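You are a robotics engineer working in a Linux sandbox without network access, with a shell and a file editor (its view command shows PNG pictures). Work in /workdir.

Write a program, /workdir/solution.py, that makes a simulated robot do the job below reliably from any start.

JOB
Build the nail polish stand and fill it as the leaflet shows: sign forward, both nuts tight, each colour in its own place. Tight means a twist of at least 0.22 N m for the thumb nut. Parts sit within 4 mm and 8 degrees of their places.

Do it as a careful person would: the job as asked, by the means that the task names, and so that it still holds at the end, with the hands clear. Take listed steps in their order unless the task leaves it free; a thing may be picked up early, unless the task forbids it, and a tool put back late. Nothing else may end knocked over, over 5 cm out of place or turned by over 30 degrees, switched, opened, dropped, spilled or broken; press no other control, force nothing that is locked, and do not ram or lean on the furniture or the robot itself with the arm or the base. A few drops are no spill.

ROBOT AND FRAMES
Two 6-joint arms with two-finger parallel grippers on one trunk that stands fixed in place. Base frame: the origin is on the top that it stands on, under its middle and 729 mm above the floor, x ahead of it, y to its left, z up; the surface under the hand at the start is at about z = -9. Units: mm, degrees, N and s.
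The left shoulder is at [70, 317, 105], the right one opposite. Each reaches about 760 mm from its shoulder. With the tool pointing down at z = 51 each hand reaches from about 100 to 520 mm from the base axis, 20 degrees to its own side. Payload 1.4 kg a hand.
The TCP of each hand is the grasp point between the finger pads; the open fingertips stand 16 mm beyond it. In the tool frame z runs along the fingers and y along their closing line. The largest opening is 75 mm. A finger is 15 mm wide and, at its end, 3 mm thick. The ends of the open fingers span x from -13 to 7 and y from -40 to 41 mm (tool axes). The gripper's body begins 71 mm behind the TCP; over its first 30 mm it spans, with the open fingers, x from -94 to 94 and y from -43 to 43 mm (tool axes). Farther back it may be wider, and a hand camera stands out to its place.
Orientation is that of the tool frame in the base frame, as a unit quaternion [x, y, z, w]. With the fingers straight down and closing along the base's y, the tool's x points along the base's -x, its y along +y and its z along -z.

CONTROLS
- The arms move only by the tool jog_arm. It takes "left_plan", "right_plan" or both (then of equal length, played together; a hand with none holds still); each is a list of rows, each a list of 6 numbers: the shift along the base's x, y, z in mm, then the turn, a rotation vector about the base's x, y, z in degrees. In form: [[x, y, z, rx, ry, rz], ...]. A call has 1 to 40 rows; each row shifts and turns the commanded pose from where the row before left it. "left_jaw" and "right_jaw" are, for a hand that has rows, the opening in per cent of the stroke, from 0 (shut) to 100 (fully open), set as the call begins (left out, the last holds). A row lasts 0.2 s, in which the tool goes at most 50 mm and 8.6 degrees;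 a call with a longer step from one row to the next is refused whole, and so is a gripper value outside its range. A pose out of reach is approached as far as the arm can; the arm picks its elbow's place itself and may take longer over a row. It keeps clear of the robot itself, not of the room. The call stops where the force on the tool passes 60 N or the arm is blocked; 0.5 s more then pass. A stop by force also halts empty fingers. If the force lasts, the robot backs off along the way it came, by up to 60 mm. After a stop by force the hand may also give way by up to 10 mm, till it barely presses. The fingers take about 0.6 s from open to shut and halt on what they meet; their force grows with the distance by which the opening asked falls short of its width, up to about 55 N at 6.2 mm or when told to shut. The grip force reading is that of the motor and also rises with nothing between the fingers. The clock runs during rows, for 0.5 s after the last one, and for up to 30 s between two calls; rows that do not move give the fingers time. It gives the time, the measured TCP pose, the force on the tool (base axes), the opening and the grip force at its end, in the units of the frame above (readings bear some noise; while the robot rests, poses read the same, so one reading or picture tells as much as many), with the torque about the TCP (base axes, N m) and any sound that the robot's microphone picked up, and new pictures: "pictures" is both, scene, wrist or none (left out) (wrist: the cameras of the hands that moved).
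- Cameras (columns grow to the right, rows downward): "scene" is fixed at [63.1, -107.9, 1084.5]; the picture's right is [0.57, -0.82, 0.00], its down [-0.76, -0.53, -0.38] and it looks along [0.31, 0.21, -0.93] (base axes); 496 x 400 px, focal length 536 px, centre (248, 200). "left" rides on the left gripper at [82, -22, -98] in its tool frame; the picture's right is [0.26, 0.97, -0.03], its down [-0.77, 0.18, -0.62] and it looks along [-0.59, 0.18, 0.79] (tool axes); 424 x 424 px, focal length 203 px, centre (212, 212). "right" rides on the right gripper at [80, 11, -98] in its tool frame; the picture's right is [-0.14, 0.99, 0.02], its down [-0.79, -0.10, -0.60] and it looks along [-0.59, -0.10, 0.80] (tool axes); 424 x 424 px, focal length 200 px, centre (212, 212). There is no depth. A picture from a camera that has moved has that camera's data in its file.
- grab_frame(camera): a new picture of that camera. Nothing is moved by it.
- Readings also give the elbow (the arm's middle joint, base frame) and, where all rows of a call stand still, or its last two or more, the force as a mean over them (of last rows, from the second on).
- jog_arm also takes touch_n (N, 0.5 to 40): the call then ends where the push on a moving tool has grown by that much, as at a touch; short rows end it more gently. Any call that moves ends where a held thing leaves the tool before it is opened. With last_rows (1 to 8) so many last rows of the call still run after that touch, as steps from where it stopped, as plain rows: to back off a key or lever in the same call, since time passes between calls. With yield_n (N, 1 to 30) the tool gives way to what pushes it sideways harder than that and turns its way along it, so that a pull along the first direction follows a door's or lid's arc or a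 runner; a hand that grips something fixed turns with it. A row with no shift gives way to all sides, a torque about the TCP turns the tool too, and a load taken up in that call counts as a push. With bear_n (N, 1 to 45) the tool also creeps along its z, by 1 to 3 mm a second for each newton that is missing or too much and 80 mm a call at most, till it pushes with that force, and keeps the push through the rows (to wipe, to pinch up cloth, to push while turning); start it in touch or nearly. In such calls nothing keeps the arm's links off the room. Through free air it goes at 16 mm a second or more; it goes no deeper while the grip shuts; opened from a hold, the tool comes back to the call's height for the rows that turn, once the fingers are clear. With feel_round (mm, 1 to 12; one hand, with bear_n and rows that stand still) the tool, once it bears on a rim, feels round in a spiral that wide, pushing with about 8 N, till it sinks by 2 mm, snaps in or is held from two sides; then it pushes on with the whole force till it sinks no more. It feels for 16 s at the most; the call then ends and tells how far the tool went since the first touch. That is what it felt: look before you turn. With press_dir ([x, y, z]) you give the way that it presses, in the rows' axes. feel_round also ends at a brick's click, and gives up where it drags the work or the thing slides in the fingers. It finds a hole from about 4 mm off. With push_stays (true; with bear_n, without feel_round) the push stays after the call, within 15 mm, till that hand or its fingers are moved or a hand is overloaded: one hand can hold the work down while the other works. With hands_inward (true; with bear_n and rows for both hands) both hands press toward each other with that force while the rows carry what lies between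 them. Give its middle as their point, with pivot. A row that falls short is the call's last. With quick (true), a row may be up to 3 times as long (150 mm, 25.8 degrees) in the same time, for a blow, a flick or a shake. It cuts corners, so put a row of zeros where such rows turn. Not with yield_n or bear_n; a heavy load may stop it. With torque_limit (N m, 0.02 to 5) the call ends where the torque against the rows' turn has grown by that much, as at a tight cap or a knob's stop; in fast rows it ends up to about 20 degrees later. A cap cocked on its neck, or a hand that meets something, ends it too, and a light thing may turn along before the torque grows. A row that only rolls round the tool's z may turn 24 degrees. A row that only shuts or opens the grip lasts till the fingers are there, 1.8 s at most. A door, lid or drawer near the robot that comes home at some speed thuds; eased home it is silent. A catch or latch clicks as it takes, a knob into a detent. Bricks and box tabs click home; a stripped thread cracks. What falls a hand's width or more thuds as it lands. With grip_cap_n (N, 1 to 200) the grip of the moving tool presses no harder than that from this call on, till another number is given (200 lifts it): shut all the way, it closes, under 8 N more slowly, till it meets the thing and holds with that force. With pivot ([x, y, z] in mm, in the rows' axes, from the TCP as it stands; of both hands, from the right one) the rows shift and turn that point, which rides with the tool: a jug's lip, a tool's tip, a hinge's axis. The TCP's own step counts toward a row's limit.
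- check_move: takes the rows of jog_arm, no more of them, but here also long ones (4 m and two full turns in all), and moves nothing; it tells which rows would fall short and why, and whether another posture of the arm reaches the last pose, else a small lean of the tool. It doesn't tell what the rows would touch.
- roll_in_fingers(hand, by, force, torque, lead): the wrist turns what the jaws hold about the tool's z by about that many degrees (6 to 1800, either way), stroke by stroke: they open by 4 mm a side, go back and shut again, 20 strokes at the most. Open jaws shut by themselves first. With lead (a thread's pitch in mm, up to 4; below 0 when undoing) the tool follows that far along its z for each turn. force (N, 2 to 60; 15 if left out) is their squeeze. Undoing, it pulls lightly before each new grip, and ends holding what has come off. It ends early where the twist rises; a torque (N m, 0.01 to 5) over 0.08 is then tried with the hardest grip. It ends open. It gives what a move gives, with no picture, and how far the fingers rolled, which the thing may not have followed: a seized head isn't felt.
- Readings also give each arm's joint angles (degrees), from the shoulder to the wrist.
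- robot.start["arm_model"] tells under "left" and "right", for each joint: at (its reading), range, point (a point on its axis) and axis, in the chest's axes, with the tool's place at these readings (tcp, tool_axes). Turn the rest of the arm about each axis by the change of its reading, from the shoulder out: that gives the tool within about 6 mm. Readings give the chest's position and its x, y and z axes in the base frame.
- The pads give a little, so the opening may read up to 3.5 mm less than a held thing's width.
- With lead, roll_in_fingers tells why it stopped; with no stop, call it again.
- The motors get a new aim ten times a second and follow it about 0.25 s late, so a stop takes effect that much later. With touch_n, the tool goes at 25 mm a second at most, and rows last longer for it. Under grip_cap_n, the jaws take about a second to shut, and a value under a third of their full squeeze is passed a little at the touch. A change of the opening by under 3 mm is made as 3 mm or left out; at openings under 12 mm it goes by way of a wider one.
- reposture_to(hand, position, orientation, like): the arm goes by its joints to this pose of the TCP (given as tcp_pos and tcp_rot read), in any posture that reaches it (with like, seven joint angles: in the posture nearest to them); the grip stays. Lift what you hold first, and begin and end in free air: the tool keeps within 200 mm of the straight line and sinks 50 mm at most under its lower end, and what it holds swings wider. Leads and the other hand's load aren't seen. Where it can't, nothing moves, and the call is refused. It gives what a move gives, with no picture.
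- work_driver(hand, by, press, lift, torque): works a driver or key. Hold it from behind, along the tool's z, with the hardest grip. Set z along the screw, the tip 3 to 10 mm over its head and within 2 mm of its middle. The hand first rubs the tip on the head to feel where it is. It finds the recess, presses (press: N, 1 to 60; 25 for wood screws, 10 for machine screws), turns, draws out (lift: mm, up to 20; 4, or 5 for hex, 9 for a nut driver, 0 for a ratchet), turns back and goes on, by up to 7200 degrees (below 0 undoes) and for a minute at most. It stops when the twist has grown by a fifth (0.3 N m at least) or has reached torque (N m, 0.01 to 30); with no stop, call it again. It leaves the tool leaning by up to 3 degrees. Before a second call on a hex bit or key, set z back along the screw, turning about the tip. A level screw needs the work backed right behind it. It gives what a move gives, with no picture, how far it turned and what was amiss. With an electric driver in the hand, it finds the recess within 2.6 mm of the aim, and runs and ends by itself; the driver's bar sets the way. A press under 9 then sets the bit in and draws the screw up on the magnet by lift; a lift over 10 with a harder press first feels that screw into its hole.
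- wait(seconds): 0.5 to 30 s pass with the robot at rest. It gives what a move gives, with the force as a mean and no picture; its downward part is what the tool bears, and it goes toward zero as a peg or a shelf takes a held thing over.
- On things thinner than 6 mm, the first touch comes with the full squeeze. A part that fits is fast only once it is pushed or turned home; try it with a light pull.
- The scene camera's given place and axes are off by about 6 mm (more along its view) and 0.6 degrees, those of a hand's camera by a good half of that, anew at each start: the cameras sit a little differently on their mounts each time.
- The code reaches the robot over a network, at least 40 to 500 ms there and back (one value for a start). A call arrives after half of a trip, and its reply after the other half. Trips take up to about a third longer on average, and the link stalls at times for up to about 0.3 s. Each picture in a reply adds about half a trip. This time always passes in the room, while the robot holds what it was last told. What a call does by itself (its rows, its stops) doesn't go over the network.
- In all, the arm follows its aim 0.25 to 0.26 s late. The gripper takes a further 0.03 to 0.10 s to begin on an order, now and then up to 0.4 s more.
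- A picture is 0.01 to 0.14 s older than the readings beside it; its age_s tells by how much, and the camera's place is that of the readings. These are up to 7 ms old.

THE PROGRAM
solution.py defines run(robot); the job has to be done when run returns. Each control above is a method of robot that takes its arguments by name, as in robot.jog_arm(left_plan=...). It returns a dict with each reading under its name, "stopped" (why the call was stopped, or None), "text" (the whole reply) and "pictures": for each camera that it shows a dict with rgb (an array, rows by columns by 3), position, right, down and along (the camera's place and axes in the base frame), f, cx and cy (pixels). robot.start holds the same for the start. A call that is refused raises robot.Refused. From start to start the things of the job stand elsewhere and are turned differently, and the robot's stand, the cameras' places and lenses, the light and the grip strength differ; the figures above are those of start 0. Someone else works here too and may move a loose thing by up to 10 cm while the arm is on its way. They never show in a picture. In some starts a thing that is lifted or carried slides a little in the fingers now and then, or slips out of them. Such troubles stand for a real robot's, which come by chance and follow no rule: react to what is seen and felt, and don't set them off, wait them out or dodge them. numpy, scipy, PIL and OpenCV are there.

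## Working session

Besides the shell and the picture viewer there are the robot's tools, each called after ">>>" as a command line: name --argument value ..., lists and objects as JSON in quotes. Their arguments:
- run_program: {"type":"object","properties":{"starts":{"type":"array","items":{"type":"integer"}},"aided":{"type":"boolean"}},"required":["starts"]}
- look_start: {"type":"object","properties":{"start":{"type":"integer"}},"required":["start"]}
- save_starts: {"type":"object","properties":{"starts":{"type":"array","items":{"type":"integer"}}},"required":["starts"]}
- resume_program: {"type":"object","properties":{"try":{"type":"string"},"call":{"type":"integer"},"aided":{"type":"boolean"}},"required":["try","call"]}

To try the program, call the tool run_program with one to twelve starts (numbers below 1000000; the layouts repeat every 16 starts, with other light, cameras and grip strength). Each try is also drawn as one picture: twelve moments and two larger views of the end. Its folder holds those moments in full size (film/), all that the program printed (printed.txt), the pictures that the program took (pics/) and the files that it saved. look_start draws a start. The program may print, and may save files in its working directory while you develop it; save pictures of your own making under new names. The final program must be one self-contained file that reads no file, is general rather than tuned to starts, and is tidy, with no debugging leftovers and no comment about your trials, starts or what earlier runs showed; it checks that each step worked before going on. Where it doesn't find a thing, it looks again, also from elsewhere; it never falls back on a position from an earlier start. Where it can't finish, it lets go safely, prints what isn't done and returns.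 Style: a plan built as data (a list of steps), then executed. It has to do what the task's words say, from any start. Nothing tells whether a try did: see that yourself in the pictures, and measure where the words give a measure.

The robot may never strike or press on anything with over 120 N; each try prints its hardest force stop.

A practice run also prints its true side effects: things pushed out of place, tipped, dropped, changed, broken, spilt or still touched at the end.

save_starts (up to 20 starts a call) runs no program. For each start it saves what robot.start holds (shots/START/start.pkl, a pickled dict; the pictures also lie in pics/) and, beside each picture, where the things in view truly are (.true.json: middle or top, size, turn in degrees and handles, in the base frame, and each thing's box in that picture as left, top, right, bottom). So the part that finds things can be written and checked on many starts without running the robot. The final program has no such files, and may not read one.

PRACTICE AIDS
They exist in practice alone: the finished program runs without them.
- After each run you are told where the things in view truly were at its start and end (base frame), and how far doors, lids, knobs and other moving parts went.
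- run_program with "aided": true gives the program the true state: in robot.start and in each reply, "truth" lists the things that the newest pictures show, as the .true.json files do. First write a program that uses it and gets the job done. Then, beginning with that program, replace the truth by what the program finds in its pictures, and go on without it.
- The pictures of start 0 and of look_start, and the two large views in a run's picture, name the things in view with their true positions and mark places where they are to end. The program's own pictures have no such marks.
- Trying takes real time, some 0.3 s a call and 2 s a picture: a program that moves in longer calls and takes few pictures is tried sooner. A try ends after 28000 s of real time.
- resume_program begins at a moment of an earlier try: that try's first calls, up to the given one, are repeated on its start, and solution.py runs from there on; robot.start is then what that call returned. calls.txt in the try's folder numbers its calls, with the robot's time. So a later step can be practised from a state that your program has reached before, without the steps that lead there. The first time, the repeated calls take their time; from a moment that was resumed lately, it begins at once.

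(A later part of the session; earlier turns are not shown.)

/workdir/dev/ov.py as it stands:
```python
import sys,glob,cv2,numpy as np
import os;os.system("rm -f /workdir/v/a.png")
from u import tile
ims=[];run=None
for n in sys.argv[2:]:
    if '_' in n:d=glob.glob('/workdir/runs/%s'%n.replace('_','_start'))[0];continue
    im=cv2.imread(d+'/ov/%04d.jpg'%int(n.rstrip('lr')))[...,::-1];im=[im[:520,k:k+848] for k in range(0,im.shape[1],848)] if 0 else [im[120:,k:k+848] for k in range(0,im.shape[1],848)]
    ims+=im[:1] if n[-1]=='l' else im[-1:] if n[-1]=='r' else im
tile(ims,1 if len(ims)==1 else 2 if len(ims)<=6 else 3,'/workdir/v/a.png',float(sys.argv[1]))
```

```bash
cd /workdir; cat src/scene.py src/estimate.py
```

```text
# ---------------------------------------------------------------- the scene

BOARD_AREA = ((-125, -600), (250, 345))
FREE_AREA = ((-104, -545), (210, 319))
FALLEN = {"side": [pose((0, 70 * way, 3), rot(EX * 90 * way)) for way in (-1, 1)], "shelf": [], "sign": [],
          "nut": [pose((0, 0, 14), rot(EX * 180))], "bottle": [pose((-25, 0, 13.3), rot(EY * 90))]}
LYING_ANYHOW = (8, 8, 3, 4, 4, 6)
RESTING = (6, 6, 1.5, 1, 1, 5)
AT_REST = (2, 2, 0.7, 0.7, 0.7, 1.5)
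IN_HAND = (1.5, 0.4, 1.5, 0.7, 2.5, 0.7)
PLAY = {"side": (0.3, 0.2, 0.1, 0.8, 0.05, 0.1), "shelf": (0.5, 0.6, 0.2, 0.1, 0.4, 0.2), 
        "sign": (0.6, 1.2, 0.3, 0.1, 1.5, 0.3), "nut": (0.6, 1.2, 0.5, 0.3, 0.3, 0.3)}
SHAPES = {"side": SIDE, "shelf": SHELF, "sign": SIGN, "nut": NUT, "bottle": BOTTLE}
COUNTS = {"side": 2, "shelf": 3, "sign": 1, "nut": 2, "bottle": 12}
LEAST_SUPPORT = {"side": 0.5, "shelf": 0.6, "sign": 0.55, "nut": 0.6, "bottle": 0.57}


def share(support):
    return support[0] / (support[1] + 20)


def turns(count):
    return [pose(rotation=rot(EZ * angle)) for angle in np.arange(count) * 360 / count]


def nearest_shots(shots, point, count=8):
    seeing = [shot for shot in shots if shot.inside(shot.project(point), -20)]
    return sorted(seeing, key=lambda shot: np.linalg.norm(shot.camera[:3, 3] - point)
                  * (2 - sample(clear_of_hand(shot), shot.project([point]))[0]))[:count]


class Scene(Estimate):
    """The stand and the loose parts."""

    def __init__(self, start):
        super().__init__(start)
        self.base = self.bench = None
        self.support, self.mirages = {}, []

    def on_stand(self, x=0.0, y=0.0, z=0.0):
        return self.base.T @ pose((x, y, z))

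    def all(self, name, loose=False):
        return [thing for thing in self.things if thing.name == name and not (loose and thing.seat)]

    def calibrate(self, shots):
        """Calibrate both arms from many shots and find the base in them."""
        untaught = self.covariance.copy()
        for side, calibration in self.calibration.items():
            calibration.mount = shifted(calibration.mount, mount_shift([shot for shot in shots if shot.side == side]))
        self.update(shots[:8], [], FINE[1:], fingers=True)
        for shot in shots:
            shot.maps.clear()
            shot.refresh()
        features, with_fingers = [features_of(shot) for shot in shots], self.covariance
        for tolerance, scales in ((0.2, (8, 4, 2, 1)), (0.012, (1, 0.6))):
            self.covariance = with_fingers.copy()
            bundle = Bundle(shots, feature_tracks(shots, features, tolerance))
            self.update(shots, [], [(0, scale, False) for scale in scales], bundle)
        guesses = [by_colour(shots, BASE, pose(), [10], pose(EZ * z), ((100, -300), (550, 500)), np.arange(-90, 90, 4), 1)[0]
                   for z in range(-6, 50, 9)]
        base = Thing("base", BASE, max(guesses, key=lambda guess: guess[0])[1])
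        self.covariance = untaught
        if share(self.try_fit(shots, base, WIDE[1:], (20, 20, 20, 1.5, 1.5, 5))) < 0.3:
            raise Failed("the base is not in sight")
        base.T, base.seat, self.base = pose(base.T[:3, 3], rot(EZ * yaw_of(base.T))), (0, 0, 0), base
        self.doubt(base, (30, 30, 30, 0.01, 0.01, 5))
        self.update(shots, [base], WIDE[1:], bundle, fingers=True)
        self.doubt(base, (0.01,) * 6)
        self.bench = base.T
        self.fixtures = [(BENCH, self.bench), (LEAFLET, self.bench @ LEAFLET_POSE), (MAST, pose())]

    def ground(self, area, step=2.5):
        """A grid over an area of the bench, each cell at the height of the broad top there."""
        cells = grid(*area, step) + EZ * TABLE_TOP
        for shape, T in [(BENCH, self.bench)] + [(thing.shape, thing.T) for thing in self.things if not thing.holder]:
            local = apply(inv(T) @ self.bench, cells)
            for solid in shape.solids[shape.solids[:, 3:5].min(1) > 20]:
                over = (np.abs(local - solid[:3]) < solid[3:6])[..., :2].all(-1)
                cells[over, 2] = np.maximum(cells[over, 2], solid[2] + solid[5] + T[2, 3] - self.bench[2, 3])
        return cells

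    def candidates(self, shots, name, rest, area):
        """Poses at which a part of this kind may be in this rest pose, the likeliest first."""
        board, shape, upright = shifted(self.bench, EZ * BOARD_TOP), SHAPES[name], abs(rest[2, 2]) > 0.9
        if name in ("nut", "bottle"):
            others = [(thing.shape, thing.T) for thing in self.things if not thing.holder] + self.fixtures
            guesses = by_edges(shots, shape, [turn @ rest for turn in turns(1 if upright else 36)], self.bench,
                               self.ground(area), others, 400)
        elif name == "side":
            guesses = by_colour(shots, shape, rest, (35, 60, 100) if upright else (5,), board, area, np.arange(0, 360, 5), 12)
        else:
            levels = (10,) if name == "shelf" else (5, 30)
            guesses = [(score, T @ pose(EY * along)) for lift in (10, 0) for score, T in
                       by_colour(shots, shape, rest, levels, shifted(board, EZ * lift), area, np.arange(-90, 90, 4), 12)
                       for along in (0, -14, 14)]
        return [T for _, T in sorted(guesses, key=lambda guess: -guess[0])]

    def missing(self, name):
        return COUNTS[name] - len(self.all(name))

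    def merit(self, shots, thing, sigma):
        """Fit a thing that is only suspected; gives how well the shots bear it out."""
        if self.overlaps(thing):
            return 0
        schedule = {"side": ROUGH, "shelf": WIDE[1:], "sign": WIDE[1:]}.get(thing.name, FINE)
        support = self.try_fit(nearest_shots(shots, thing.middle), thing, schedule, sigma)
        mirage = any(np.linalg.norm(difference(thing.T, T)) < 15 for T in self.mirages)
        return 0 if mirage or self.overlaps(thing) else share(support)

    def suspects(self, shots, name, area, rests, sigma, count=48):
        """Things of a kind that the shots may show in an area, the likeliest first."""
        things = []
        for rest in rests:
            guesses = (Thing(name, SHAPES[name], T) for T in self.candidates(shots, name, rest, area))
            things += itertools.islice(itertools.filterfalse(self.overlaps, guesses), count)
        merits = {thing: self.merit(shots, thing, sigma) for thing in things}
        return sorted((thing for thing in things if merits[thing] > 0.4), key=merits.get, reverse=True)

    def find(self, shots, name, area):
        """Take up the parts of a kind as they are laid out, as far as the shots show them."""
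        sigma = LYING_ANYHOW if name == "side" else RESTING
        for thing in self.suspects(shots, name, area, [pose()], sigma):
            if self.missing(name) and self.merit(shots, thing, sigma) > LEAST_SUPPORT[name]:
                self.doubt(thing, sigma)
                support = self.update(nearest_shots(shots, thing.middle), [thing], FINE[1:])
                log("found", name, (inv(self.base.T) @ thing.T)[:3, 3], rotvec(inv(self.base.T) @ thing.T), share(support[thing]))  # DEV

    def stand_seen(self):
        """Whether the last shots leave the stand where it was."""
        good, total = sum((support for thing, support in self.support.items() if thing.seat), np.zeros(2))
        log("stand", good, total, file="stand.txt")  # DEV
        return good > 0.42 * (total - 100)

    def find_stand(self, shots):
        """Find the stand after it has been moved, with all that is on it."""
        before, fits = self.base.T, []
        parts = {thing: inv(before) @ thing.T for thing in self.things if thing.seat}
        guesses = by_colour(shots, BASE, pose(), [10], before, ((-130, -130), (130, 130)), np.arange(-60, 61, 4), 6)
        for T in [before] + [T @ pose(EX * along) for _, T in guesses for along in (0, -12, 12)]:
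            self.move_stand(parts, T)
            fits.append((share(self.try_fit(shots, self.base, WIDE[1:], (20, 20, 0.1, 0.01, 0.01, 8))), self.base.T))
        self.move_stand(parts, max(fits, key=lambda fit: fit[0])[1])
        log("STAND", difference(self.base.T, before), [fit[0] for fit in fits])  # DEV
        self.shaken(4)
        self.support = self.update(shots, [thing for thing in self.things if not thing.holder], ROUGH)

    @staticmethod
    def move_stand(parts, T):
        for thing, on_base in parts.items():
            thing.T = T @ on_base

    def face_sign(self, shots, sign):
        """Turn the sign's frame so that its front is the lettered face; gives whether that was so already."""
        front, back = (lettering(shots, sign.T @ turn) for turn in turns(2))
        log("lettering", front, back)  # DEV
        if back > front:
            sign.T = sign.T @ turns(2)[1]
        return back <= front

    def note_looks(self, shots, things):
        """Note the colours of the bottles and the lettered face of the sign."""
        for thing in things:
            if thing.name == "sign":
                self.face_sign(shots, thing)
            elif thing.name == "bottle":
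                thing.tone = thing.tone + sum(body_tone(shot, thing.pose_in(shot), self.blockers(shot, thing)) for shot in shots)

    def bottles_by_colour(self):
        bottles = self.all("bottle")
        return dict(zip(name_colours([bottle.tone[:3] / bottle.tone[3] for bottle in bottles], IN_BOTTLE)[0], bottles))

    def free_places(self, thing, random, count=150):
        """Poses at which a thing can be set down on the board or its battens; a side needs a slot."""
        if thing.name == "side":
            slots = [self.on_stand(*seat) for seat in SEATS["side"]]
            others = [other.T[:3, 3] for other in self.all("side") if other is not thing]
            yield from (T for T in slots if all(np.linalg.norm(T[:3, 3] - other) > 30 for other in others))
            return
        others = Obstacles([(other.shape, other.T) for other in self.things if other is not thing and not other.holder]
                           + self.fixtures)
        rests = [pose()] + FALLEN["bottle"] * (thing.name == "bottle")
        for _ in range(40 * count):
            x, y, z, yaw = *random.uniform(*FREE_AREA), BOARD_TOP, random.uniform(0, 360)
            if thing.name in ("shelf", "sign") and random.random() < 0.04:
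                x, y, z, yaw = (80, np.mean(BATTENS), BATTEN_TOP, 180 * (yaw > 180)) + random.uniform(-1, 1, 4) * (95, 30, 0, 20)
            place = pose((x, y, z), rot(EZ * yaw)) @ rests[random.integers(len(rests))]
            balls = moved_balls(place, thing.shape.balls())
            if z > BOARD_TOP or (balls[:, :2] > FREE_AREA[0]).all() and (balls[:, :2] < FREE_AREA[1]).all():
                balls[:, 2], balls[:, 3] = np.maximum(balls[:, 2], z + 16), 0
                if others.gap(moved_balls(self.bench, balls)) > 15.5:
                    count -= 1
                    yield self.bench @ place
            if not count:
                break

    def overlaps(self, thing):
        solids = thing.shape.solids
        cores = moved_balls(thing.T, np.c_[solids[:, :3], 0.7 * solids[:, 3:6].min(1)])
        others = [(other.shape, other.T) for other in self.things if other is not thing and other.holder is None]
        return Obstacles(others + self.fixtures[thing.name == "side":]).gap(cores) < -1.7

    def true_seat(self, name, near, fit):
        """The pose of the seat near a pose, going by where the parts that carry it truly are."""
        def shift_at(point):
            part = min((thing for thing in self.things if thing.seat),
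                       key=lambda thing: thing.shape.distance(apply(inv(thing.T), [point]))[0])
            return apply(part.T @ inv(self.on_stand(*part.seat)), point) - point

        T = min((self.on_stand(*seat) for seat in SEATS[name]), key=lambda T: np.linalg.norm((T - near)[:3, 3]))
        shifts = np.array([shift_at(point + EZ * fit.depth) for point in apply(T, fit.feet)])
        return nudged(T, np.r_[shifts.mean(0), 0, 0, math.degrees((shifts[0] - shifts[-1]) @ T[:3, 0] / (2 * RAIL_Y))])

    def shaken(self, slide=0.2):
        """Allow for the stand sliding on the board, and for the seated parts moving within their play."""
        together = np.zeros((len(self.covariance), 3))
        for thing in self.things:
            if thing.seat:
                swing = np.r_[cross(EZ, (thing.T - self.base.T)[:3, 3]), np.degrees(EZ)] / 150
                together[thing.index:thing.index + 6] = slide * np.c_[np.eye(6, 2), swing]
                if thing.name in PLAY:
                    self.doubt(thing, PLAY[thing.name], self.base.T[:3, :3])
        self.covariance += together @ together.T

    def likely_poses(self, thing, shot):
        """Poses to start a fit from: the known one, then such as a nudge or a slip in the fingers gives."""
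        T = thing.T
        if thing.holder is None:
            swung = [pose(thing.middle, rot(EZ * angle)) @ pose(-thing.middle) @ T for angle in (-8, 8, -16, 16)]
            slid = [shifted(T, far * turn[:3, 0]) for far in (2.5, 6) for turn in turns(6)]
            lengthwise = [T @ pose(EY * along) for along in (-14, 14) if thing.shape.half[1] > 100]
            return [T] + swung * int(T[2, 2] < 0.9) + slid + lengthwise
        down = unit(-shot.tool[thing.holder][0][2, :3] * (1, 0, 1))
        angles = (0, -6, 6) if thing.name == "bottle" else (0, -6, 6, -14, 14, -25, 25)
        slips = sorted(itertools.product(range(-4, 30, 4), angles), key=lambda slip: abs(slip[0] - 1) + 2 * abs(slip[1]))
        return [pose(rotation=rot(EY * angle)) @ shifted(T, down * far) for far, angle in slips]

    def align(self, shots, without=None):
        """Bring new shots into line with the things at rest."""
        covariance = self.covariance.copy()
        self.support = self.update(shots, [thing for thing in self.things if not thing.holder and thing is not without], ROUGH[:3])
        self.covariance = covariance

    def refit(self, shots, thing, sigma, least):
        """Look for a thing at its likely poses; gives whether it is at one."""
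        before, best = thing.T, (least, None)
        for T, schedule in itertools.product(self.likely_poses(thing, shots[0]), (FINE, WIDE[1:] if thing.shape.colour else ROUGH)):
            thing.T = T
            good, total = self.try_fit(shots, thing, schedule, np.multiply(sigma, 2))
            unlikely = min(0.012 * np.linalg.norm(difference(thing.T, before)), 0.08)
            best = max(best, (good / (total + 4) - unlikely, thing.T), key=lambda pair: pair[0])
            if best[0] > (0.8 if schedule is FINE else 0.74):
                break
        thing.T = before if best[1] is None else best[1]
        log("track" if best[1] is not None else "LOST", thing.name, difference(thing.T, before), best[0], total)  # DEV
        return best[1] is not None

    def track(self, shots, thing, sigma):
        """Measure a thing anew against the things around it; gives whether it is seen near its known pose."""
        record(self, shots, thing, sigma)  # DEV
        self.align(shots, thing)
        seen = self.refit(shots, thing, sigma, 0.55 if thing.name == "bottle" else 0.6)
        if seen:
            self.doubt(thing, sigma)
        others = [other for other in self.things if other is not thing and not other.holder
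                  and not (thing.holder and other.name == "bottle")]
        self.support.update(self.update(shots, [thing] * seen + others, FINE[1:]))
        show(self, shots)  # DEV
        return seen

    def gone(self, shots, point, within=170):
        """The loose things near a point that the shots should show plainly, but don't."""
        doubtful = [thing for thing, (good, total) in self.support.items() if total > 40 and good < 0.3 * total
                    and not thing.seat and not thing.holder and np.linalg.norm(thing.T[:3, 3] - point) < within]
        return [thing for thing in doubtful if not self.refit(shots, thing, AT_REST, 0.42)]


# ---------------------------------------------------------------- the estimate of the scene

WIDE = ((24, 8.0, True), (14, 4.0, True), (7, 2.0, True), (3, 1.2, False), (2, 0.7, False))
NEAR = WIDE[2:]
FINE = ((4, 2.0, False),) + WIDE[3:]
ROUGH = ((8, 4.0, False),) + FINE


class Thing:
    """A shape with its pose: in the base frame, or in the tool frame of the hand that holds it."""

    def __init__(self, name, shape, T):
        self.name, self.shape, self.T = name, shape, T
        self.holder = self.index = self.seat = None
        self.tone = np.array([0, 0, 0.005, 0.01])

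    @property
    def middle(self):
        return apply(self.T, self.shape.centre)

    def pose_in(self, shot):
        return self.T if self.holder is None else shot.tool[self.holder][0] @ self.T


class Estimate:
    """An iterated Kalman filter over both arms' calibrations and the poses of all things."""

    def __init__(self, start):
        self.calibration = {side: Calibration(side, start) for side in SIDES}
        self.offset = {"left": 0, "right": 32}
        self.covariance = np.diag(np.tile(np.r_[Calibration.SIGMA, SLACK_SIGMA], 2) ** 2)
        self.things, self.fixtures = [], []

    def doubt(self, thing, sigma, axes=np.eye(3), about=(0, 0, 0)):
        """Take up a thing, or forget how well it was known; sigma holds along axes, at its point about."""
        if thing.index is None:
            thing.index = len(self.covariance)
            self.covariance = linalg.block_diag(self.covariance, np.eye(6))
        if thing not in self.things:
            self.things.append(thing)
        spread = linalg.block_diag(axes, axes)
        spread[:3, 3:] = cross(thing.T[:3, :3] @ about, np.radians(axes).T).T
        spread = spread * np.asarray(sigma, float)
        own = slice(thing.index, thing.index + 6)
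        self.covariance[own] = self.covariance[:, own] = 0
        self.covariance[own, own] = spread @ spread.T

    def arm_moved(self, side, degrees):
        """The error that the calibration leaves changes as an arm moves."""
        kept = SLACK_KEPT * math.exp(-degrees / 40)
        own = slice(self.offset[side] + 26, self.offset[side] + 32)
        self.calibration[side].slack = self.calibration[side].slack * kept
        self.covariance[own] *= kept[:, None]
        self.covariance[:, own] *= kept
        self.covariance[own, own] += np.diag(SLACK_SIGMA ** 2 * (1 - kept ** 2))

    def match(self, shot, thing, reach, by_colour=False):
        colours = colour_map(shot, thing.shape.colour) if by_colour else None
        return EdgeMatch(shot, thing.shape, thing.pose_in(shot), self.blockers(shot, thing), reach, colours,
                         clear_of_hand(shot))

    def blockers(self, shot, thing=None):
        """The (shape, pose) pairs that may hide a thing in a shot."""
        side = OTHER[shot.side]
        if "arm" not in shot.maps:
            shot.maps["arm"] = arm_solids(self.calibration[side], shot.q[side], shot.width[side])
        others = [(other.shape, other.pose_in(shot)) for other in self.things if other is not thing]
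        return others + self.fixtures + shot.maps["arm"]

    def try_fit(self, shots, thing, schedule, sigma):
        """Fit one thing with the cameras held as they are; gives its support."""
        firmness = np.diag(1 / np.asarray(sigma, float) ** 2)
        first, matches = thing.T, []
        for reach, scale, by_colour in schedule:
            matches = [m for m in (self.match(shot, thing, reach, by_colour) for shot in shots) if len(m.points) > 3]
            for _ in range(3):
                H, g = firmness.copy(), firmness @ difference(thing.T, first)
                for match in matches:
                    J = self._own_twists(thing, match.shot)
                    curve, slope = match.equations(thing.pose_in(match.shot), scale)
                    H, g = H + J.T @ curve @ J, g + J.T @ slope
                thing.T = nudged(thing.T, -np.linalg.solve(H, g))
        return sum((match.support() for match in matches), np.zeros(2))

    @staticmethod
    def _own_twists(thing, shot):
        axes = np.eye(3) if thing.holder is None else shot.tool[thing.holder][0][:3, :3]
        return twists(thing.pose_in(shot)[:3, 3], axes)

    def update(self, shots, things, schedule=FINE, bundle=None, fingers=False):
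        """Improve the whole estimate by what the shots show of the things."""
        known = len(self.covariance)
        slacks = {id(self.calibration[side].slack): (self.offset[side] + 26, self.calibration[side].slack)
                  for side in SIDES}
        for shot in shots:
            for slack in shot.slack.values():
                slacks.setdefault(id(slack), (known + 6 * (len(slacks) - 2), slack))
        past = [slack for index, slack in slacks.values() if index >= known]
        firmness = linalg.block_diag(np.linalg.inv(self.covariance), *[np.diag(SLACK_SIGMA ** -2)] * len(past))
        moved = np.concatenate([np.zeros(known)] + past)

        def of_tool(shot, side):
            J, at, slack_at = np.zeros((6, len(moved))), self.offset[side], slacks[id(shot.slack[side])][0]
            J[:, np.r_[at:at + 20, slack_at:slack_at + 6]] = shot.tool[side][1]
            return J

        def of_camera(shot):
            J, at = of_tool(shot, shot.side), self.offset[shot.side] + 20
            J[:, at:at + 6] = twists(shot.camera[:3, 3], shot.tool[shot.side][0][:3, :3])
            return J

        def of_thing(shot, thing):
            J = np.zeros((6, len(moved))) if thing.holder is None else of_tool(shot, thing.holder)
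            if thing.index is not None:
                J[:, thing.index:thing.index + 6] = self._own_twists(thing, shot)
            return J

        for shot in shots:
            shot.refresh()
        for reach, scale, by_colour in schedule:
            pairs = [(thing, self.match(shot, thing, reach, by_colour)) for shot in shots for thing in things]
            if fingers:
                pairs += [(finger, EdgeMatch(shot, finger.shape, finger.pose_in(shot), [], 2))
                          for shot in shots for finger in fingers_in(shot)]
            pairs = [(thing, match) for thing, match in pairs if len(match.points) > 3]
            for _ in range(3):
                H, g = firmness.copy(), firmness @ moved
                if bundle is not None:
                    J = np.vstack([of_camera(shot) for shot in bundle.shots])
                    curve, slope = bundle.equations(scale)
                    H, g = H + J.T @ curve @ J, g + J.T @ slope
                for thing, match in pairs:
                    J = of_thing(match.shot, thing) - of_camera(match.shot)
                    used = np.flatnonzero(J.any(0))
                    curve, slope = match.equations(thing.pose_in(match.shot), scale)
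                    H[np.ix_(used, used)] += J[:, used].T @ curve @ J[:, used]
                    g[used] += J[:, used].T @ slope
                step = -np.linalg.solve(H, g)
                moved += step
                for side, at in self.offset.items():
                    self.calibration[side].step(step[at:at + 26])
                for at, slack in slacks.values():
                    slack += step[at:at + 6]
                for thing in self.things:
                    thing.T = nudged(thing.T, step[thing.index:thing.index + 6])
                for shot in shots:
                    shot.refresh()
        covariance = np.linalg.inv(H)[:known, :known]
        self.covariance = (covariance + covariance.T) / 2
        return {thing: sum((m.support() for t, m in pairs if t is thing), np.zeros(2)) for thing in things}
```

```bash
cd /workdir; cat src/hand.py src/grasps.py
```

```text
# ---------------------------------------------------------------- the hand in its own camera

# Cuts through a finger from its tip up: z, x of its back edge, thickness.
FINGER_CUTS = ((16, -6, 2.8), (-10, -29, 7.2), (-30, -50, 16), (-50, -76, 25), (-62, -97, 30), (-72, -97, 32))
FINGER_FRONT = 7.0


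def finger_shape(way):
    """The edges of a finger that its hand's camera sees against the background."""
    shape = Shape(None).solid((-97, -1, -110), (-96, 1, -109))
    shape.line((5.9, way * 3.36, 12.55), (6.1, way * 7.31, -10.45), EX, way * EY / 5 - EX)
    shape.line((6.1, way * 9.32, -15.45), (6.4, way * 22.11, -46.45), EX, way * EY / 5 - EX)
    shape.line((5.9, -way * 0.5, 15.75), (5.9, way * 1.5, 15.75), EX, EZ)
    shape.line((-7.2, -way * 0.17, 13.55), (-27.5, way * 0.57, -8.45), -way * EY, -EX)
    if way > 0:
        shape.line((6.4, -32, -62.95), (6.4, -25, -62.95), EX, EZ)
    return shape


FINGER_SHAPES = {way: finger_shape(way) for way in (-1, 1)}


def fingers_in(shot):
    fingers = [Thing("finger", shape, pose(way * EY * shot.width[shot.side] / 2))
               for way, shape in FINGER_SHAPES.items()]
    for finger in fingers:
        finger.holder = shot.side
    return fingers


def mount_shift(shots):
    """How far a hand's camera sits from its given place: its fingers stay dark while the background changes."""
    shot, tool = shots[0], shots[0].tool[shots[0].side][0]
    light = cv2.GaussianBlur(np.log(np.mean([shot.rgb.max(2) for shot in shots], 0, np.float32) + 10), (0, 0), 0.7)
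    shifts, scores = np.array(list(itertools.product(np.arange(-12, 12.1, 0.75), repeat=3))), 0
    for finger in fingers_in(shot):
        edges = EdgeMatch(shot, finger.shape, finger.pose_in(shot), [], 0)
        for point, normal in zip(apply(finger.pose_in(shot), edges.points), edges.normal):
            pixels = shot.project(point - shifts @ tool[:3, :3].T)
            scores += np.tanh(2 * (sample(light, pixels + 1.5 * normal) - sample(light, pixels - 1.5 * normal)))
    return shifts[scores.argmax()]


def hand_mask(shot):
    mask = np.zeros(shot.rgb.shape[:2], np.uint8)
    half = shot.width[shot.side] / 2
    pieces = [[(x, y, z) for x in (-97, 8) for y in (-45, 45) for z in (-63, -140)]]
    for way in (-1, 1):
        for cuts in zip(FINGER_CUTS, FINGER_CUTS[1:]):
            pieces.append([(x, way * (half + y), z) for z, back, thick in cuts
                           for x in (back, FINGER_FRONT - 1) for y in (0, thick)])
    for piece in pieces:
        pixels = np.clip(shot.project(apply(shot.tool[shot.side][0], piece)), -2000, 2000)
        cv2.fillConvexPoly(mask, cv2.convexHull(np.round(pixels).astype(np.int32)), 1)
    return mask


def clear_of_hand(shot):
    """1 where the shot shows something else than its own hand."""
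    if "clear" not in shot.maps:
        shot.maps["clear"] = 1 - cv2.dilate(hand_mask(shot), np.ones((5, 5), np.uint8))
    return shot.maps["clear"]


# ---------------------------------------------------------------- the room that an arm takes

FINGER_LEVELS = (16, 11, 6, 0, -6, -13, -21, -30, -40, -51, -62)
LINK_SHAPES = {0: Shape(None).post(0, 0, 58, -105, 45).solid((-36, -106, -105), (36, 106, -47)),
               1: Shape(None).post(0, 0, 48, -35, 300),
               2: Shape(None).solid((-40, -42, -38), (60, 42, 95)).solid((60, -38, 25), (278, 38, 95)),
               3: Shape(None).solid((-33, -33, -107), (82, 33, 0))}
LINK_BALLS = {1: [(0, 0, z, 48) for z in (170, 220, 264)],
              2: [(x, 0, 60, 42) for x in (45, 95, 145, 195, 245)],
              3: [(0, 0, -74, 36), (62, 0, -74, 36), (50, 0, -30, 30)]}


def finger_cut(z):
    """The x of a finger's back edge and its thickness at this z."""
    levels, backs, widths = np.array(FINGER_CUTS[::-1], float).T
    return np.interp(z, levels, backs), np.interp(z, levels, widths)


def camera_middle(mount):
    return apply(mount, (0, 0, -16))


@functools.lru_cache(None)
def gripper_balls(width):
    balls = []
    for z in FINGER_LEVELS:
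        back, thick = finger_cut(z)
        for x in np.linspace(back, FINGER_FRONT, 3 + int(-back / 14)):
            balls += [(x, way * (width / 2 + y), z, 0) for way in (-1, 1) for y in (0, thick)]
    balls += [(x, y, z, 10) for x in np.linspace(-88, -1, 6) for y in np.linspace(-36, 36, 6) for z in (-72, -96)]
    balls += [(x, y, -84, 10) for x in (-88, -1) for y in np.linspace(-36, 36, 6)]
    return np.array(balls + [(-44, 0, z, 31) for z in (-105, -122, -140)], float)


def hand_balls(width, mount):
    """Balls (x, y, z, radius) in the tool frame that stand for a hand with its camera."""
    camera = camera_middle(mount)
    stalk = [(*(t * camera + (1 - t) * np.array([-20, 0, -120])), 12) for t in (0.2, 0.35, 0.5, 0.65, 0.8)]
    return np.vstack([gripper_balls(round(width)), stalk, (*camera, 21)])


def hand_shape(width, mount):
    camera = camera_middle(mount)
    shape = Shape(None).solid((-97, -45, -105), (8, 45, -63)).post(-44, 0, 30, -166, -105)
    shape.solid(camera - 17, camera + 17).solid((-20, min(camera[1], 0) - 8, -130), (camera[0], max(camera[1], 0) + 8, -106))
    for low, high in zip(FINGER_LEVELS, FINGER_LEVELS[1:]):
        back, thick = finger_cut(high)
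        for way in (-1, 1):
            shape.solid((back, way * (width / 2 - 0.5), low + 1), (FINGER_FRONT + 1, way * (width / 2 + thick + 1), high))
    return shape


def arm_solids(calibration, q, width):
    """The (shape, pose) pairs of an arm with its hand."""
    frames = calibration.frames(q)
    links = [(shape, frames[link]) for link, shape in LINK_SHAPES.items()]
    return links + [(hand_shape(width, calibration.mount), frames[-1])]


def moved_balls(T, balls):
    balls = np.asarray(balls, float)
    return np.c_[apply(T, balls[:, :3]), balls[:, 3]]


class Obstacles:
    """The solids of several (shape, pose) pairs."""

    FAR = 40.0

    def __init__(self, placed):
        self.centre = np.vstack([apply(T, shape.solids[:, :3]) for shape, T in placed])
        self.axes = np.array([T[:3, :3] for shape, T in placed for _ in shape.solids])
        solids = np.vstack([shape.solids for shape, _ in placed])
        self.half, self.is_round = solids[:, 3:6], solids[:, 6] > 0
        self.extent = np.einsum("nij,nj->ni", np.abs(self.axes), self.half) + self.FAR

    def gap(self, balls):
        """The least distance between the balls and the solids, FAR at most."""
        low, high = (balls[:, :3] - balls[:, 3:]).min(0), (balls[:, :3] + balls[:, 3:]).max(0)
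        near = ((self.centre + self.extent > low) & (self.centre - self.extent < high)).all(1)
        if not near.any():
            return self.FAR
        offset = np.abs(self.axes[near].transpose(0, 2, 1) @ (balls[:, :3].T - self.centre[near, :, None]))
        is_round = self.is_round[near]
        offset[is_round, 0], offset[is_round, 1] = np.hypot(offset[is_round, 0], offset[is_round, 1]), -99
        offset -= self.half[near, :, None]
        distance = np.sqrt((np.maximum(offset, 0) ** 2).sum(1)) + np.minimum(offset.max(1), 0)
        return min(self.FAR, (distance - balls[:, 3]).min())


# ---------------------------------------------------------------- choosing grips

Grip = collections.namedtuple("Grip", "T width opening cost")
Hold = collections.namedtuple("Hold", "cost turn away")
Hop = collections.namedtuple("Hop", "cost arm grip take leave goal")
NO_HOLD = Hold(np.inf, None, None)
LIFT = 26.0
STROKE = 90.0
REGRIP_COST = 1.0


def side_grips():
    spots = ((-9, 46, 0.6), (6, 44, 0.2), (22, 50, 0), (24, 64, 0.2), (35, 74, 0.6), (67, 115, 2), (67, 132, 2.4))
    by_faces = [Grip(pose((x, 0, z), hand_turn(yaw, lean)), 6, opening, cost + abs(lean - 25) / 60 + yaw / 120 + 40 / opening)
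                for x, z, cost in spots for yaw in (0, 180) for lean in range(-60, 71, 5) for opening in (20, 32)
                if x > 60 or lean * (90 - yaw) >= 0]
    across_post = [Grip(pose((67, 0, z), hand_turn(yaw, lean)), 16, 38, 5 + abs(lean - 25) / 60)
                   for z in (118, 132) for yaw in (-90, 90) for lean in range(-40, 91, 10)]
    return by_faces + across_post


def shelf_grips():
    return [Grip(pose((0, y, z), hand_turn(90, lean)), 42, opening, cost + abs(y) / 30 + abs(lean - 15) / 40 + 12 / (opening - 42))
            for z, cost in ((11, 0), (19.5, 3)) for y in (0, -20, -45, -70, -95, 30) for lean in range(-25, 56, 5)
            for opening in (52, 60) if z < 15 or abs(y) < 50]


def sign_grips():
    return [Grip(pose((0, y, 29), hand_turn(yaw, lean)), 4.6, 26, abs(y) / 30 + abs(lean - 15) / 40)
            for y in (0, -25, 25, -50, 50) for yaw in (-90, 90) for lean in range(-45, 61, 5)]


def nut_grips():
    return [Grip(pose((0, 0, 10), hand_turn(0, lean)) @ pose((0, 0, -11)), 24, opening, abs(lean - 20) / 20 + 12 / (opening - 25))
            for lean in range(0, 36, 5) for opening in (35, 45)]


def bottle_grips():
    by_cap = [Grip(pose((0, 0, 57), hand_turn(0, lean)) @ pose((0, 0, -3)), 14, 34, abs(lean - 20) / 50)
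              for lean in (-60, -50, -40, -20, 0, 10, 20, 30, 35, 40, 45, 50, 60)]
    by_body = [Grip(pose((0, 0, 20), hand_turn(0, lean)) @ pose((0, 0, -8)), 27.5, 46, 2 + abs(abs(lean) - 90) / 50)
               for lean in (-130, -110, -90, -70, 70, 90, 110, 130)]
    return by_cap + by_body


GRIPS = {"side": side_grips(), "shelf": shelf_grips(), "sign": sign_grips(), "nut": nut_grips(), "bottle": bottle_grips()}
TILTS_TO_TAKE, TILTS_TO_FIT = {"sign": (0, -6, 6, -12, 12)}, {"sign": (0, -4, -8, -11)}
SYMMETRY = {"side": turns(1), "shelf": turns(2), "sign": turns(1), "nut": turns(24), "bottle": turns(24)}


class Station:
    """A pose of a thing at which it is taken or set down, with the cost of each grip there."""

    def __init__(self, thing, T, room, tilts=None):
        self.grips, self.T, self.room = GRIPS[thing.name], T, room
        self.turns = [(abs(tilt) / 3, pose(rotation=rot(EY * tilt)) @ turn)
                      for tilt in (tilts or {}).get(thing.name, [0]) for turn in SYMMETRY[thing.name]]
        self.itself = Obstacles([(thing.shape, T)])
        self.known = {}

    def hold(self, arm, grip):
        """The cost of a grip here, the turn of the thing onto itself that it takes, and the open hand's way out."""
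        if (arm, id(grip)) not in self.known:
            choices, best = [], NO_HOLD
            for cost, turn in self.turns:
                T = self.T @ turn @ grip.T
                if T[2, 2] < -0.2:
                    q, margin = arm.calibration.roughly_for(T)
                    if margin > 3:
                        margin = min(margin, arm.calibration.roughly_for(shifted(T, EZ * LIFT))[1] + 1)
                    if margin > 3:
                        cost += 8 / margin + (q[4] / 70) ** 2 + (q[5] / 130) ** 2 + arm.misgiving(T)
                        choices.append((cost, turn, T, q))
            for cost, turn, T, q in sorted(choices, key=lambda choice: choice[0]):
                if cost + 0.5 < best.cost:
                    gap, away = self._way_out(arm, grip, T, q)
                    if gap > 0 and cost + 8 / (gap + 1) < best.cost:
                        best = Hold(cost + 8 / (gap + 1), turn, away)
            self.known[arm, id(grip)] = best
        return self.known[arm, id(grip)]

    def _way_out(self, arm, grip, T, q):
        balls = hand_balls(grip.opening, arm.calibration.mount)
        upper, placed = balls[:, 2] < -20, moved_balls(T, balls)

        def gap_at(shift):
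            moved = placed + np.r_[shift, 0]
            return min(self.room.gap(moved[upper]) - 3, 2 * self.room.gap(moved[~upper]), 3 * self.itself.gap(moved) - 12)

        best, here = (0, None), gap_at(np.zeros(3))
        if here > 0 and arm.gap(q, self.room, balls[-1:]) > 3:
            for way in (EZ, unit(EZ - T[:3, 2]), -T[:3, 2], unit(T[:3, 0] / 2 - T[:3, 2])):
                swept = np.vstack([moved_balls(T, gripper_balls(width)[:40]) for width in np.linspace(0, grip.opening, 4)])
                far = next((far for far in range(20, 110, 6) if self.itself.gap(swept + np.r_[way * far, 0]) > 10), None)
                if far and best[0] < here and arm.calibration.roughly_for(shifted(T, way * far))[1] > 2:
                    gap = min(here, *(gap_at(way * far * t) for t in (0.25, 0.5, 0.75, 1)))
                    best = max(best, (gap, way * far), key=lambda choice: choice[0])
        return best


class InHand:
    """The station of a thing that an arm holds already."""

    def __init__(self, arm):
        self.arm, self.known = arm, {}
        self.grips = [arm.grasp._replace(T=inv(arm.held.T), cost=0)]

    def hold(self, arm, grip):
        return Hold(0.7, pose(), None) if arm is self.arm and grip is self.grips[0] else NO_HOLD


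def best_hop(arms, start, end):
    """The best way to carry a thing from one station to another in one grip, or None."""
    best = None
    first, second = (end, start) if len(end.known) > len(start.known) else (start, end)
    for grip, arm in itertools.product(sorted(start.grips, key=lambda grip: grip.cost), arms):
        limit = np.inf if best is None else best.cost
        if grip.cost + 1.4 < limit and grip.cost + first.hold(arm, grip).cost + 0.7 < limit:
            cost = grip.cost + first.hold(arm, grip).cost + second.hold(arm, grip).cost
            if cost < limit:
                best = Hop(cost, arm, grip, start.hold(arm, grip), end.hold(arm, grip), end.T)
    return best


def cost_of(hops):
    return sum(np.inf if hop is None else hop.cost + REGRIP_COST for hop in hops)


def best_hops(arms, start, end, stops):
    """The best way from one station to another that sets the thing down once or twice, or None."""
    best, found, outward, inward = [None], 0, [], []
    for stop in stops:
        hops = [best_hop(arms, start, stop), best_hop(arms, stop, end)]
        for hop, reached in zip(hops, (outward, inward)):
            if hop:
                reached.append((hop, stop))
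        best, found = min(best, hops, key=cost_of), found + all(hops)
        if found >= 6:
            break
    if not found:
        outward, inward = (sorted(reached, key=lambda pair: pair[0].cost)[:12] for reached in (outward, inward))
        for first, one in outward:
            best = min([best] + [[first, best_hop(arms, one, two), last] for last, two in inward], key=cost_of)
            if all(best):
                break
    return best if all(best) else None


def best_stroke(arms, T, room):
    """The arm, the grip and the yaw from which a nut at this pose is best turned clockwise by a stroke."""
    choices, yaws = [], np.arange(0, -360, -7.5)
    for arm, grip in itertools.product(arms, GRIPS["nut"][::2]):
        balls, ease = hand_balls(grip.opening, arm.calibration.mount), []
        for yaw in yaws:
            tool = pose(T[:3, 3], rot(EZ * yaw)) @ grip.T
            q, margin = arm.calibration.roughly_for(shifted(tool, EZ * 14))
            gap = min(room.gap(moved_balls(tool, balls[balls[:, 2] < 5])), arm.gap(q, room, balls[-1:])) if margin > 0 else 0
            ease.append(min(margin, 1.5 * gap, 12) - abs(q[1] - 10) / 20)
        choices += [(np.roll(ease, -k)[:round(STROKE / 7.5) + 1].min(), arm, grip, yaw) for k, yaw in enumerate(yaws)]
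    return max(choices, key=lambda choice: choice[0])
```

```bash
cd /workdir; cat dev/lg.sh dev/lp.sh; cat dev/prelude.py | head -90; cat dev/e1.py; cat dev/r1.py; sed -n 1,200p dev/lib.py
```

```text
# lg.sh 017_101 [grep args]
d=$(ls -d /workdir/runs/$(echo $1 | sed 's/_\([0-9]\)/_start\1/; /_/!s/$/*/') | head -1); shift
if [ $# -eq 0 ]; then grep -v -e found -e travel -e settle -e ' track ' -e CHECKP -e '^  ' $d/log.txt; else grep "$@" $d/log.txt; fi | sed 's/np.float64//g; s/array//g; s/  */ /g; s/\[ /[/g; s/ \]/]/g' | cut -c1-${W:-170}
# lp.sh RUN from to : compact log
W=${W:-150} sh /workdir/dev/lg.sh $1 -e hops -e peck -e home -e FAIL -e SLIP -e LOST -e released -e gripped -e STAND -e "set down" -e search -e ">>" $4 $5 $6 $7 $8 $9| awk -v a=$2 -v b=$3 '$1>=a&&$1<=b' | sed -E 's/(peck \[[^]]*\] \[[^]]*\]) \[([^ ]* [^ ]*).*\]/\1 \2/; s/(\.[0-9])[0-9]/\1/g; s/^([0-9]+) [0-9]+/\1/'


# ---- DEV prelude
import os, pickle, traceback
np.set_printoptions(precision=2, suppress=True, linewidth=220)
cv2.setNumThreads(1)
class Rec:
    calls = 0; t = 0; last = None
    def __init__(s, r): s.r = r; s.start = r.start; s.Refused = r.Refused
    def __getattr__(s, n):
        f = getattr(s.r, n)
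        def g(**k):
            Rec.calls += 1; d = f(**k); Rec.t = d.get('time_s', Rec.t); Rec.last = d
            with open('replies.txt', 'a') as o: o.write('#%d %s %s\n%s\n' % (Rec.calls, n, {a: (len(b) if isinstance(b, list) else b) for a, b in k.items()}, d['text']))
            if d.get('pictures'):
                os.makedirs('rp', exist_ok=True); pickle.dump(d, open('rp/%d.pkl' % Rec.calls, 'wb'))
            extra = [l for l in d['text'].split('\n') if l.strip() and not l.startswith(('left_', 'right_', 'time_s', 'chest', 'left joints', 'right joints'))]
            extra = [l for l in extra if 'icture' not in l and 'rows' not in l[:40]] if not d.get('stopped') else extra
            if extra: log('   >>', ' | '.join(extra)[:300])
            return d
        return g
def log(*a, file='log.txt'):
    with open(file, 'a') as o: print('%d %.0f' % (Rec.calls, Rec.t), *[('%.2f' % x if isinstance(x, float) else x) for x in a], file=o)
def show(E, shots, s=2):
    os.makedirs('ov', exist_ok=True); ims = []
    for v in shots[:4]:
        v.refresh(); im = cv2.resize(v.rgb, None, fx=s, fy=s, interpolation=cv2.INTER_CUBIC)
        for t in E.things:
            m = E.match(v, t, 2)
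            if not len(m.points): continue
            m.equations(t.pose_in(v), .6)
            for p, e in zip(m.pixels, m.miss): cv2.circle(im, tuple(np.round((p + .5) * s - .5).astype(int)), 1, (0, 255, 0) if abs(e) < .5 else (0, 80, 255) if abs(e) < 1 else (255, 0, 0), -1)
        ims.append(im[:640][::-1, ::-1, ::-1])
    if ims: cv2.imwrite('ov/%04d.jpg' % Rec.calls, np.hstack(ims), [1, 88])
class _P(pickle.Pickler):
    def persistent_id(s, o):
        if isinstance(o, Rec): return 'robot'
        if isinstance(o, (type, Shape)):
            for k, v in globals().items():
                if v is o and k[0].isupper() and k != 'Rotation': return k
def checkpoint(*state):
    os.makedirs('ck', exist_ok=True)
    with open('ck/%d.pkl' % Rec.calls, 'wb') as f: _P(f).dump((Rec.calls, state))
    log('CHECKPOINT cpu %.0f' % time.process_time())
def restore(path, robot=None):
    u = pickle.Unpickler(open(path, 'rb'))
    class U(pickle.Unpickler):
        def persistent_load(s, k): return robot if k == 'robot' else globals()[k]
    Rec.calls, state = U(open(path, 'rb')).load()
    return state
def record(*state):
    os.makedirs('tr', exist_ok=True)
    with open('tr/%d.pkl' % Rec.calls, 'wb') as f: _P(f).dump((Rec.calls, state))
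RESUME=None
def run(robot):
    r=Rec(robot)
    try:
        w=restore('/workdir/runs/%s_start%s/ck/%d.pkl'%RESUME,r)[0] if RESUME else Worker(r)
        carry_out(r,w);checkpoint(w)
    except Exception: log(traceback.format_exc());print(traceback.format_exc()[-200:])
from lib import *
import lib
class Stop(Exception):pass
class Fk:
    def jog_arm(s,**k):raise Stop(len(k.get('left_plan',k.get('right_plan'))))
lib.log=lambda *a,**k:print('  ',*a) if a[0]=='travel' else None
for r,n in (('027_96',539),('027_99',1035),('027_114',467),('027_114',630),('027_96',613)):
    for seed in range(2):
        w=ck(r,n)[0];w.drive.robot=Fk();t0=time.process_time()
        for a in w.arms:a.balked=[];a.random=np.random.default_rng(seed)
        st=steps_left(w)[0]
        try:st.action(w,*st.arguments)
        except (Stop,Failed) as e:print(r,n,repr(e),'%.1f'%(time.process_time()-t0))
import os;os.environ['OPENBLAS_NUM_THREADS']='1'
import sys
from u import *
for f in 'kin calib shape edges estimate hand parts arms find colours scene grasps job'.split():exec(compile(open(f'/workdir/src/{f}.py').read(),f'/workdir/src/{f}.py','exec'))
cv2.setNumThreads(1)
def draw(E,v,things=None,s=2,crop=None):
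    v.refresh();im=cv2.resize(v.rgb,None,fx=s,fy=s,interpolation=cv2.INTER_CUBIC)
    for t in things or E.things:
        m=E.match(v,t,2)
        if not len(m.points):continue
        m.equations(t.pose_in(v),.6)
        for p,e in zip(m.pixels,m.miss):cv2.circle(im,tuple(np.round((p+.5)*s-.5).astype(int)),1,(0,255,0) if abs(e)<.5 else (0,80,255) if abs(e)<1 else (255,0,0),-1)
    return im[::-1,::-1]
log=lambda *a:None
show=lambda *a:None
def mkarms(E,start):
    D=Drive(type('R',(),dict(start=start)),E);A=[Arm(s,D,E) for s in SIDES];A[0].other=A[1];A[1].other=A[0];return D,A
def views(E,S):
    for v in S:v.refresh()
    return [dict(rgb=v.rgb,f=v.f,C=inv(E.base.T)@v.camera) for v in S]
import ast
def replies(run):
    out={}
    for blk in open(glob.glob(f'/workdir/runs/{run}*/replies.txt')[0]).read()[1:].split('\n#'):
        d={}
        for l in blk.split('\n')[1:]:
            if ': ' in l:
                k,v=l.split(': ',1)
                try:d[k]=ast.literal_eval(v)
                except Exception:pass
        out[int(blk.split()[0])]=d
    return out
_s=open('/workdir/dev/prelude.py').read()
exec(_s[:_s.index('def log(')]+_s[_s.index('class _P'):])
def rdir(r):return glob.glob('/workdir/runs/'+(r.replace('_','_start') if '_' in r and 'start' not in r else r+'*'))[0]
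def ck(r,n):return restore(f'{rdir(r)}/ck/{n}.pkl')
def rp(r,n):return pickle.load(open(f'{rdir(r)}/rp/{n}.pkl','rb'))
def pic(run,name):
    p=json.load(open(f'{rdir(run)}/pics/{name}.json'));p['rgb']=np.array(Image.open(f'{rdir(run)}/pics/{name}.png'))[...,:3];return p
log=lambda *a,**k:None
record=checkpoint=lambda *a:None
def tr(r,n):return restore(f"{rdir(r)}/tr/{n}.pkl")
```

```bash
cd /workdir; grep -n "STEP\|FAILED" runs/029_start136/log.txt | tail -24 | cut -c1-140
```

```text
230:179 518 STEP check that the sign faces forward
234:181 528 STEP put on the left nut
256:198 566 STEP tighten the left nut
329:306 835 STEP put on the right nut
352:325 876 STEP tighten the right nut
428:436 1152 STEP fill pocket 1 of the back row
446:450 1188 FAILED the bottle is not seen in the hand
448:450 1188 STEP fill pocket 1 of the back row
454:455 1199 FAILED the bottle is not seen in the hand
456:455 1199 STEP fill pocket 1 of the back row
462:460 1211 FAILED the bottle is not seen in the hand
464:460 1211 STEP fill pocket 1 of the back row
470:465 1222 FAILED the bottle is not seen in the hand
472:465 1222 STEP fill pocket 1 of the back row
478:470 1234 FAILED the bottle is not seen in the hand
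480:470 1234 STEP fill pocket 1 of the back row
486:475 1246 FAILED the bottle is not seen in the hand
488:475 1246 STEP fill pocket 1 of the back row
494:480 1257 FAILED the bottle is not seen in the hand
496:480 1257 STEP take the hands clear
500:485 1278 FAILED the bottle is not seen in the hand
502:485 1278 STEP take the hands clear
506:490 1287 FAILED the bottle is not seen in the hand
508:490 1287 STEP take the hands clear
```

```bash
cd /workdir; sed -n 428,456p runs/029_start136/log.txt | sed 's/np.float64//g; s/array//g; s/  */ /g' | cut -c1-190; sed -n 496,520p runs/029_start136/log.txt | sed 's/np.float64//g; s/array//g; s/  */ /g' | cut -c1-190; cd dev; python ov.py 0.9 029_136 447 450 455
```

```text
436 1152 STEP fill pocket 1 of the back row
436 1152 hops [('left', (2.1), ([-2.12, 0. , 59.12]), ([ 0.71, 0. , -0.71]), ([35. , 67.5, 80. ]))]
436 1152 travel left [ 29.24 14.45 10.6 -61.8 -28.95 -34.31] 3
437 1156 track bottle [ 0.01 0.88 0.26 1.03 0.13 -0.37] 0.81 97.88
437 1156 settle [ 2.45 1.14 4.59 -1.14 -0.05 0.16]
438 1158 settle [ 3.54 2.66 3.46 0.22 -0.34 -0.06]
439 1160 settle [ 2.03 2.08 0.84 0.2 -0.05 0.07]
440 1161 settle [ 1.44 0.02 -0.08 0.09 -0.24 -0.05]
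441 1163 track bottle [-1.9 1.04 0.31 -0.3 0.06 0.03] 0.83 87.16
441 1163 settle [ 1.99 -0.29 3.54 0.54 -0.35 0.04]
442 1165 settle [ 0.2 -0.57 0.88 0.05 -0.16 -0.11]
443 1167 gripped 13.80 30.70 [ 0.42 -0.35 -1.28 -0. -0.13 -0.08]
445 1170 track bottle [ 0.12 0.52 -0.08 -0.45 0.39 0.43] 0.84 63.04
445 1170 travel left [-22.3 -31.3 32.56 -46.55 15.91 17. ] 4
446 1176 travel right [ 61.77 23.22 -28.48 -8.63 6.68 87.2 ] 3
448 1181 track bottle [-0.26 -0.08 0.66 0.28 0.17 -0.22] 0.67 120.53
449 1184 track bottle [ 0.5 -0.11 -0.21 0.14 1.19 -0.18] 0.69 123.32
450 1188 LOST bottle [0. 0. 0. 0. 0. 0.] 0.55 101.85
450 1188 FAILED the bottle is not seen in the hand
450 1188 CHECKPOINT cpu 93
450 1188 STEP fill pocket 1 of the back row
451 1191 hops [('left', (1.4), ([-3.32, -0.24, 58.27]), ([ 0.73, -0. , -0.69]), ([35. , 67.5, 80. ]))]
451 1191 travel left [-23.48 -32.09 33.26 -47.13 17.43 17.06] 2
453 1193 track bottle [-0.49 -0.04 0.15 0.06 -1.13 0.01] 0.69 117.58
454 1196 track bottle [ 0.5 -0.04 -0.15 0.15 1.28 0. ] 0.64 115.78
455 1199 LOST bottle [0. 0. 0. 0. 0. 0.] 0.55 102.85
455 1199 FAILED the bottle is not seen in the hand
455 1199 CHECKPOINT cpu 97
455 1199 STEP fill pocket 1 of the back row
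480 1257 STEP take the hands clear
482 1266 travel left [-62.56 26.13 0.48 -74.96 -3.26 -2.68] 5
483 1274 track bottle [-0.42 -0.15 -1.3 -0.22 -3.27 0.17] 0.67 78.69
485 1278 LOST bottle [0. 0. 0. 0. 0. 0.] 0.55 60.16
485 1278 FAILED the bottle is not seen in the hand
485 1278 CHECKPOINT cpu 119
485 1278 STEP take the hands clear
487 1282 travel left [-63.87 24.31 1.4 -70.64 -2.54 -1.99] 2
488 1283 track bottle [ 0. -0.26 1.11 0.45 1.29 -0.42] 0.61 76.33
490 1287 LOST bottle [0. 0. 0. 0. 0. 0.] 0.55 60.63
490 1287 FAILED the bottle is not seen in the hand
490 1287 CHECKPOINT cpu 120
490 1287 STEP take the hands clear
491 1289 travel left [-72.05 21.09 6.24 -73.51 0.39 0.18] 2
492 1291 track bottle [-0.06 0.28 -0.86 -0.37 -0.97 0.37] 0.61 78.24
494 1294 track bottle [-0.7 0.01 1. 0.18 -0.84 -0.14] 0.55 61.48
494 1294 set down [ 0.15 -3.75 0.84 -1.23 0.17 -0.02]
497 1299 track bottle [ 1.26 -3.73 0.39 0.71 -0.03 -0.11] 0.56 99.48
497 1299 released [ 1.18 -3.73 0.4 0.7 0.27 -0.07]
498 1305 CHECKPOINT cpu 122[ WARN:0@0.025] global loadsave.cpp:275 findDecoder imread_('/workdir/runs/029_start136/ov/0447.jpg'): can't open/read file: check file path/integrity
Traceback (most recent call last):
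  File "/workdir/dev/ov.py", line 7, in <module>
    im=cv2.imread(d+'/ov/%04d.jpg'%int(n.rstrip('lr')))[...,::-1];im=[im[:520,k:k+848] for k in range(0,im.shape[1],848)] if 0 else [im[120:,k:k+848] for k in range(0,im.shape[1],848)]
       ~~~~~~~~~~~~~~~~~~~~~~~~~~~~~~~~~~~~~~~~~~~~~~~~^^^^^^^^^^
TypeError: 'NoneType' object is not subscriptable
```

View /workdir/v/a.png

```text
The path /workdir/v/a.png does not exist. Please provide a valid path.
```

```bash
cd /workdir/dev; python ov.py 0.9 029_136 449 450 485
```

```text
(no output)
```

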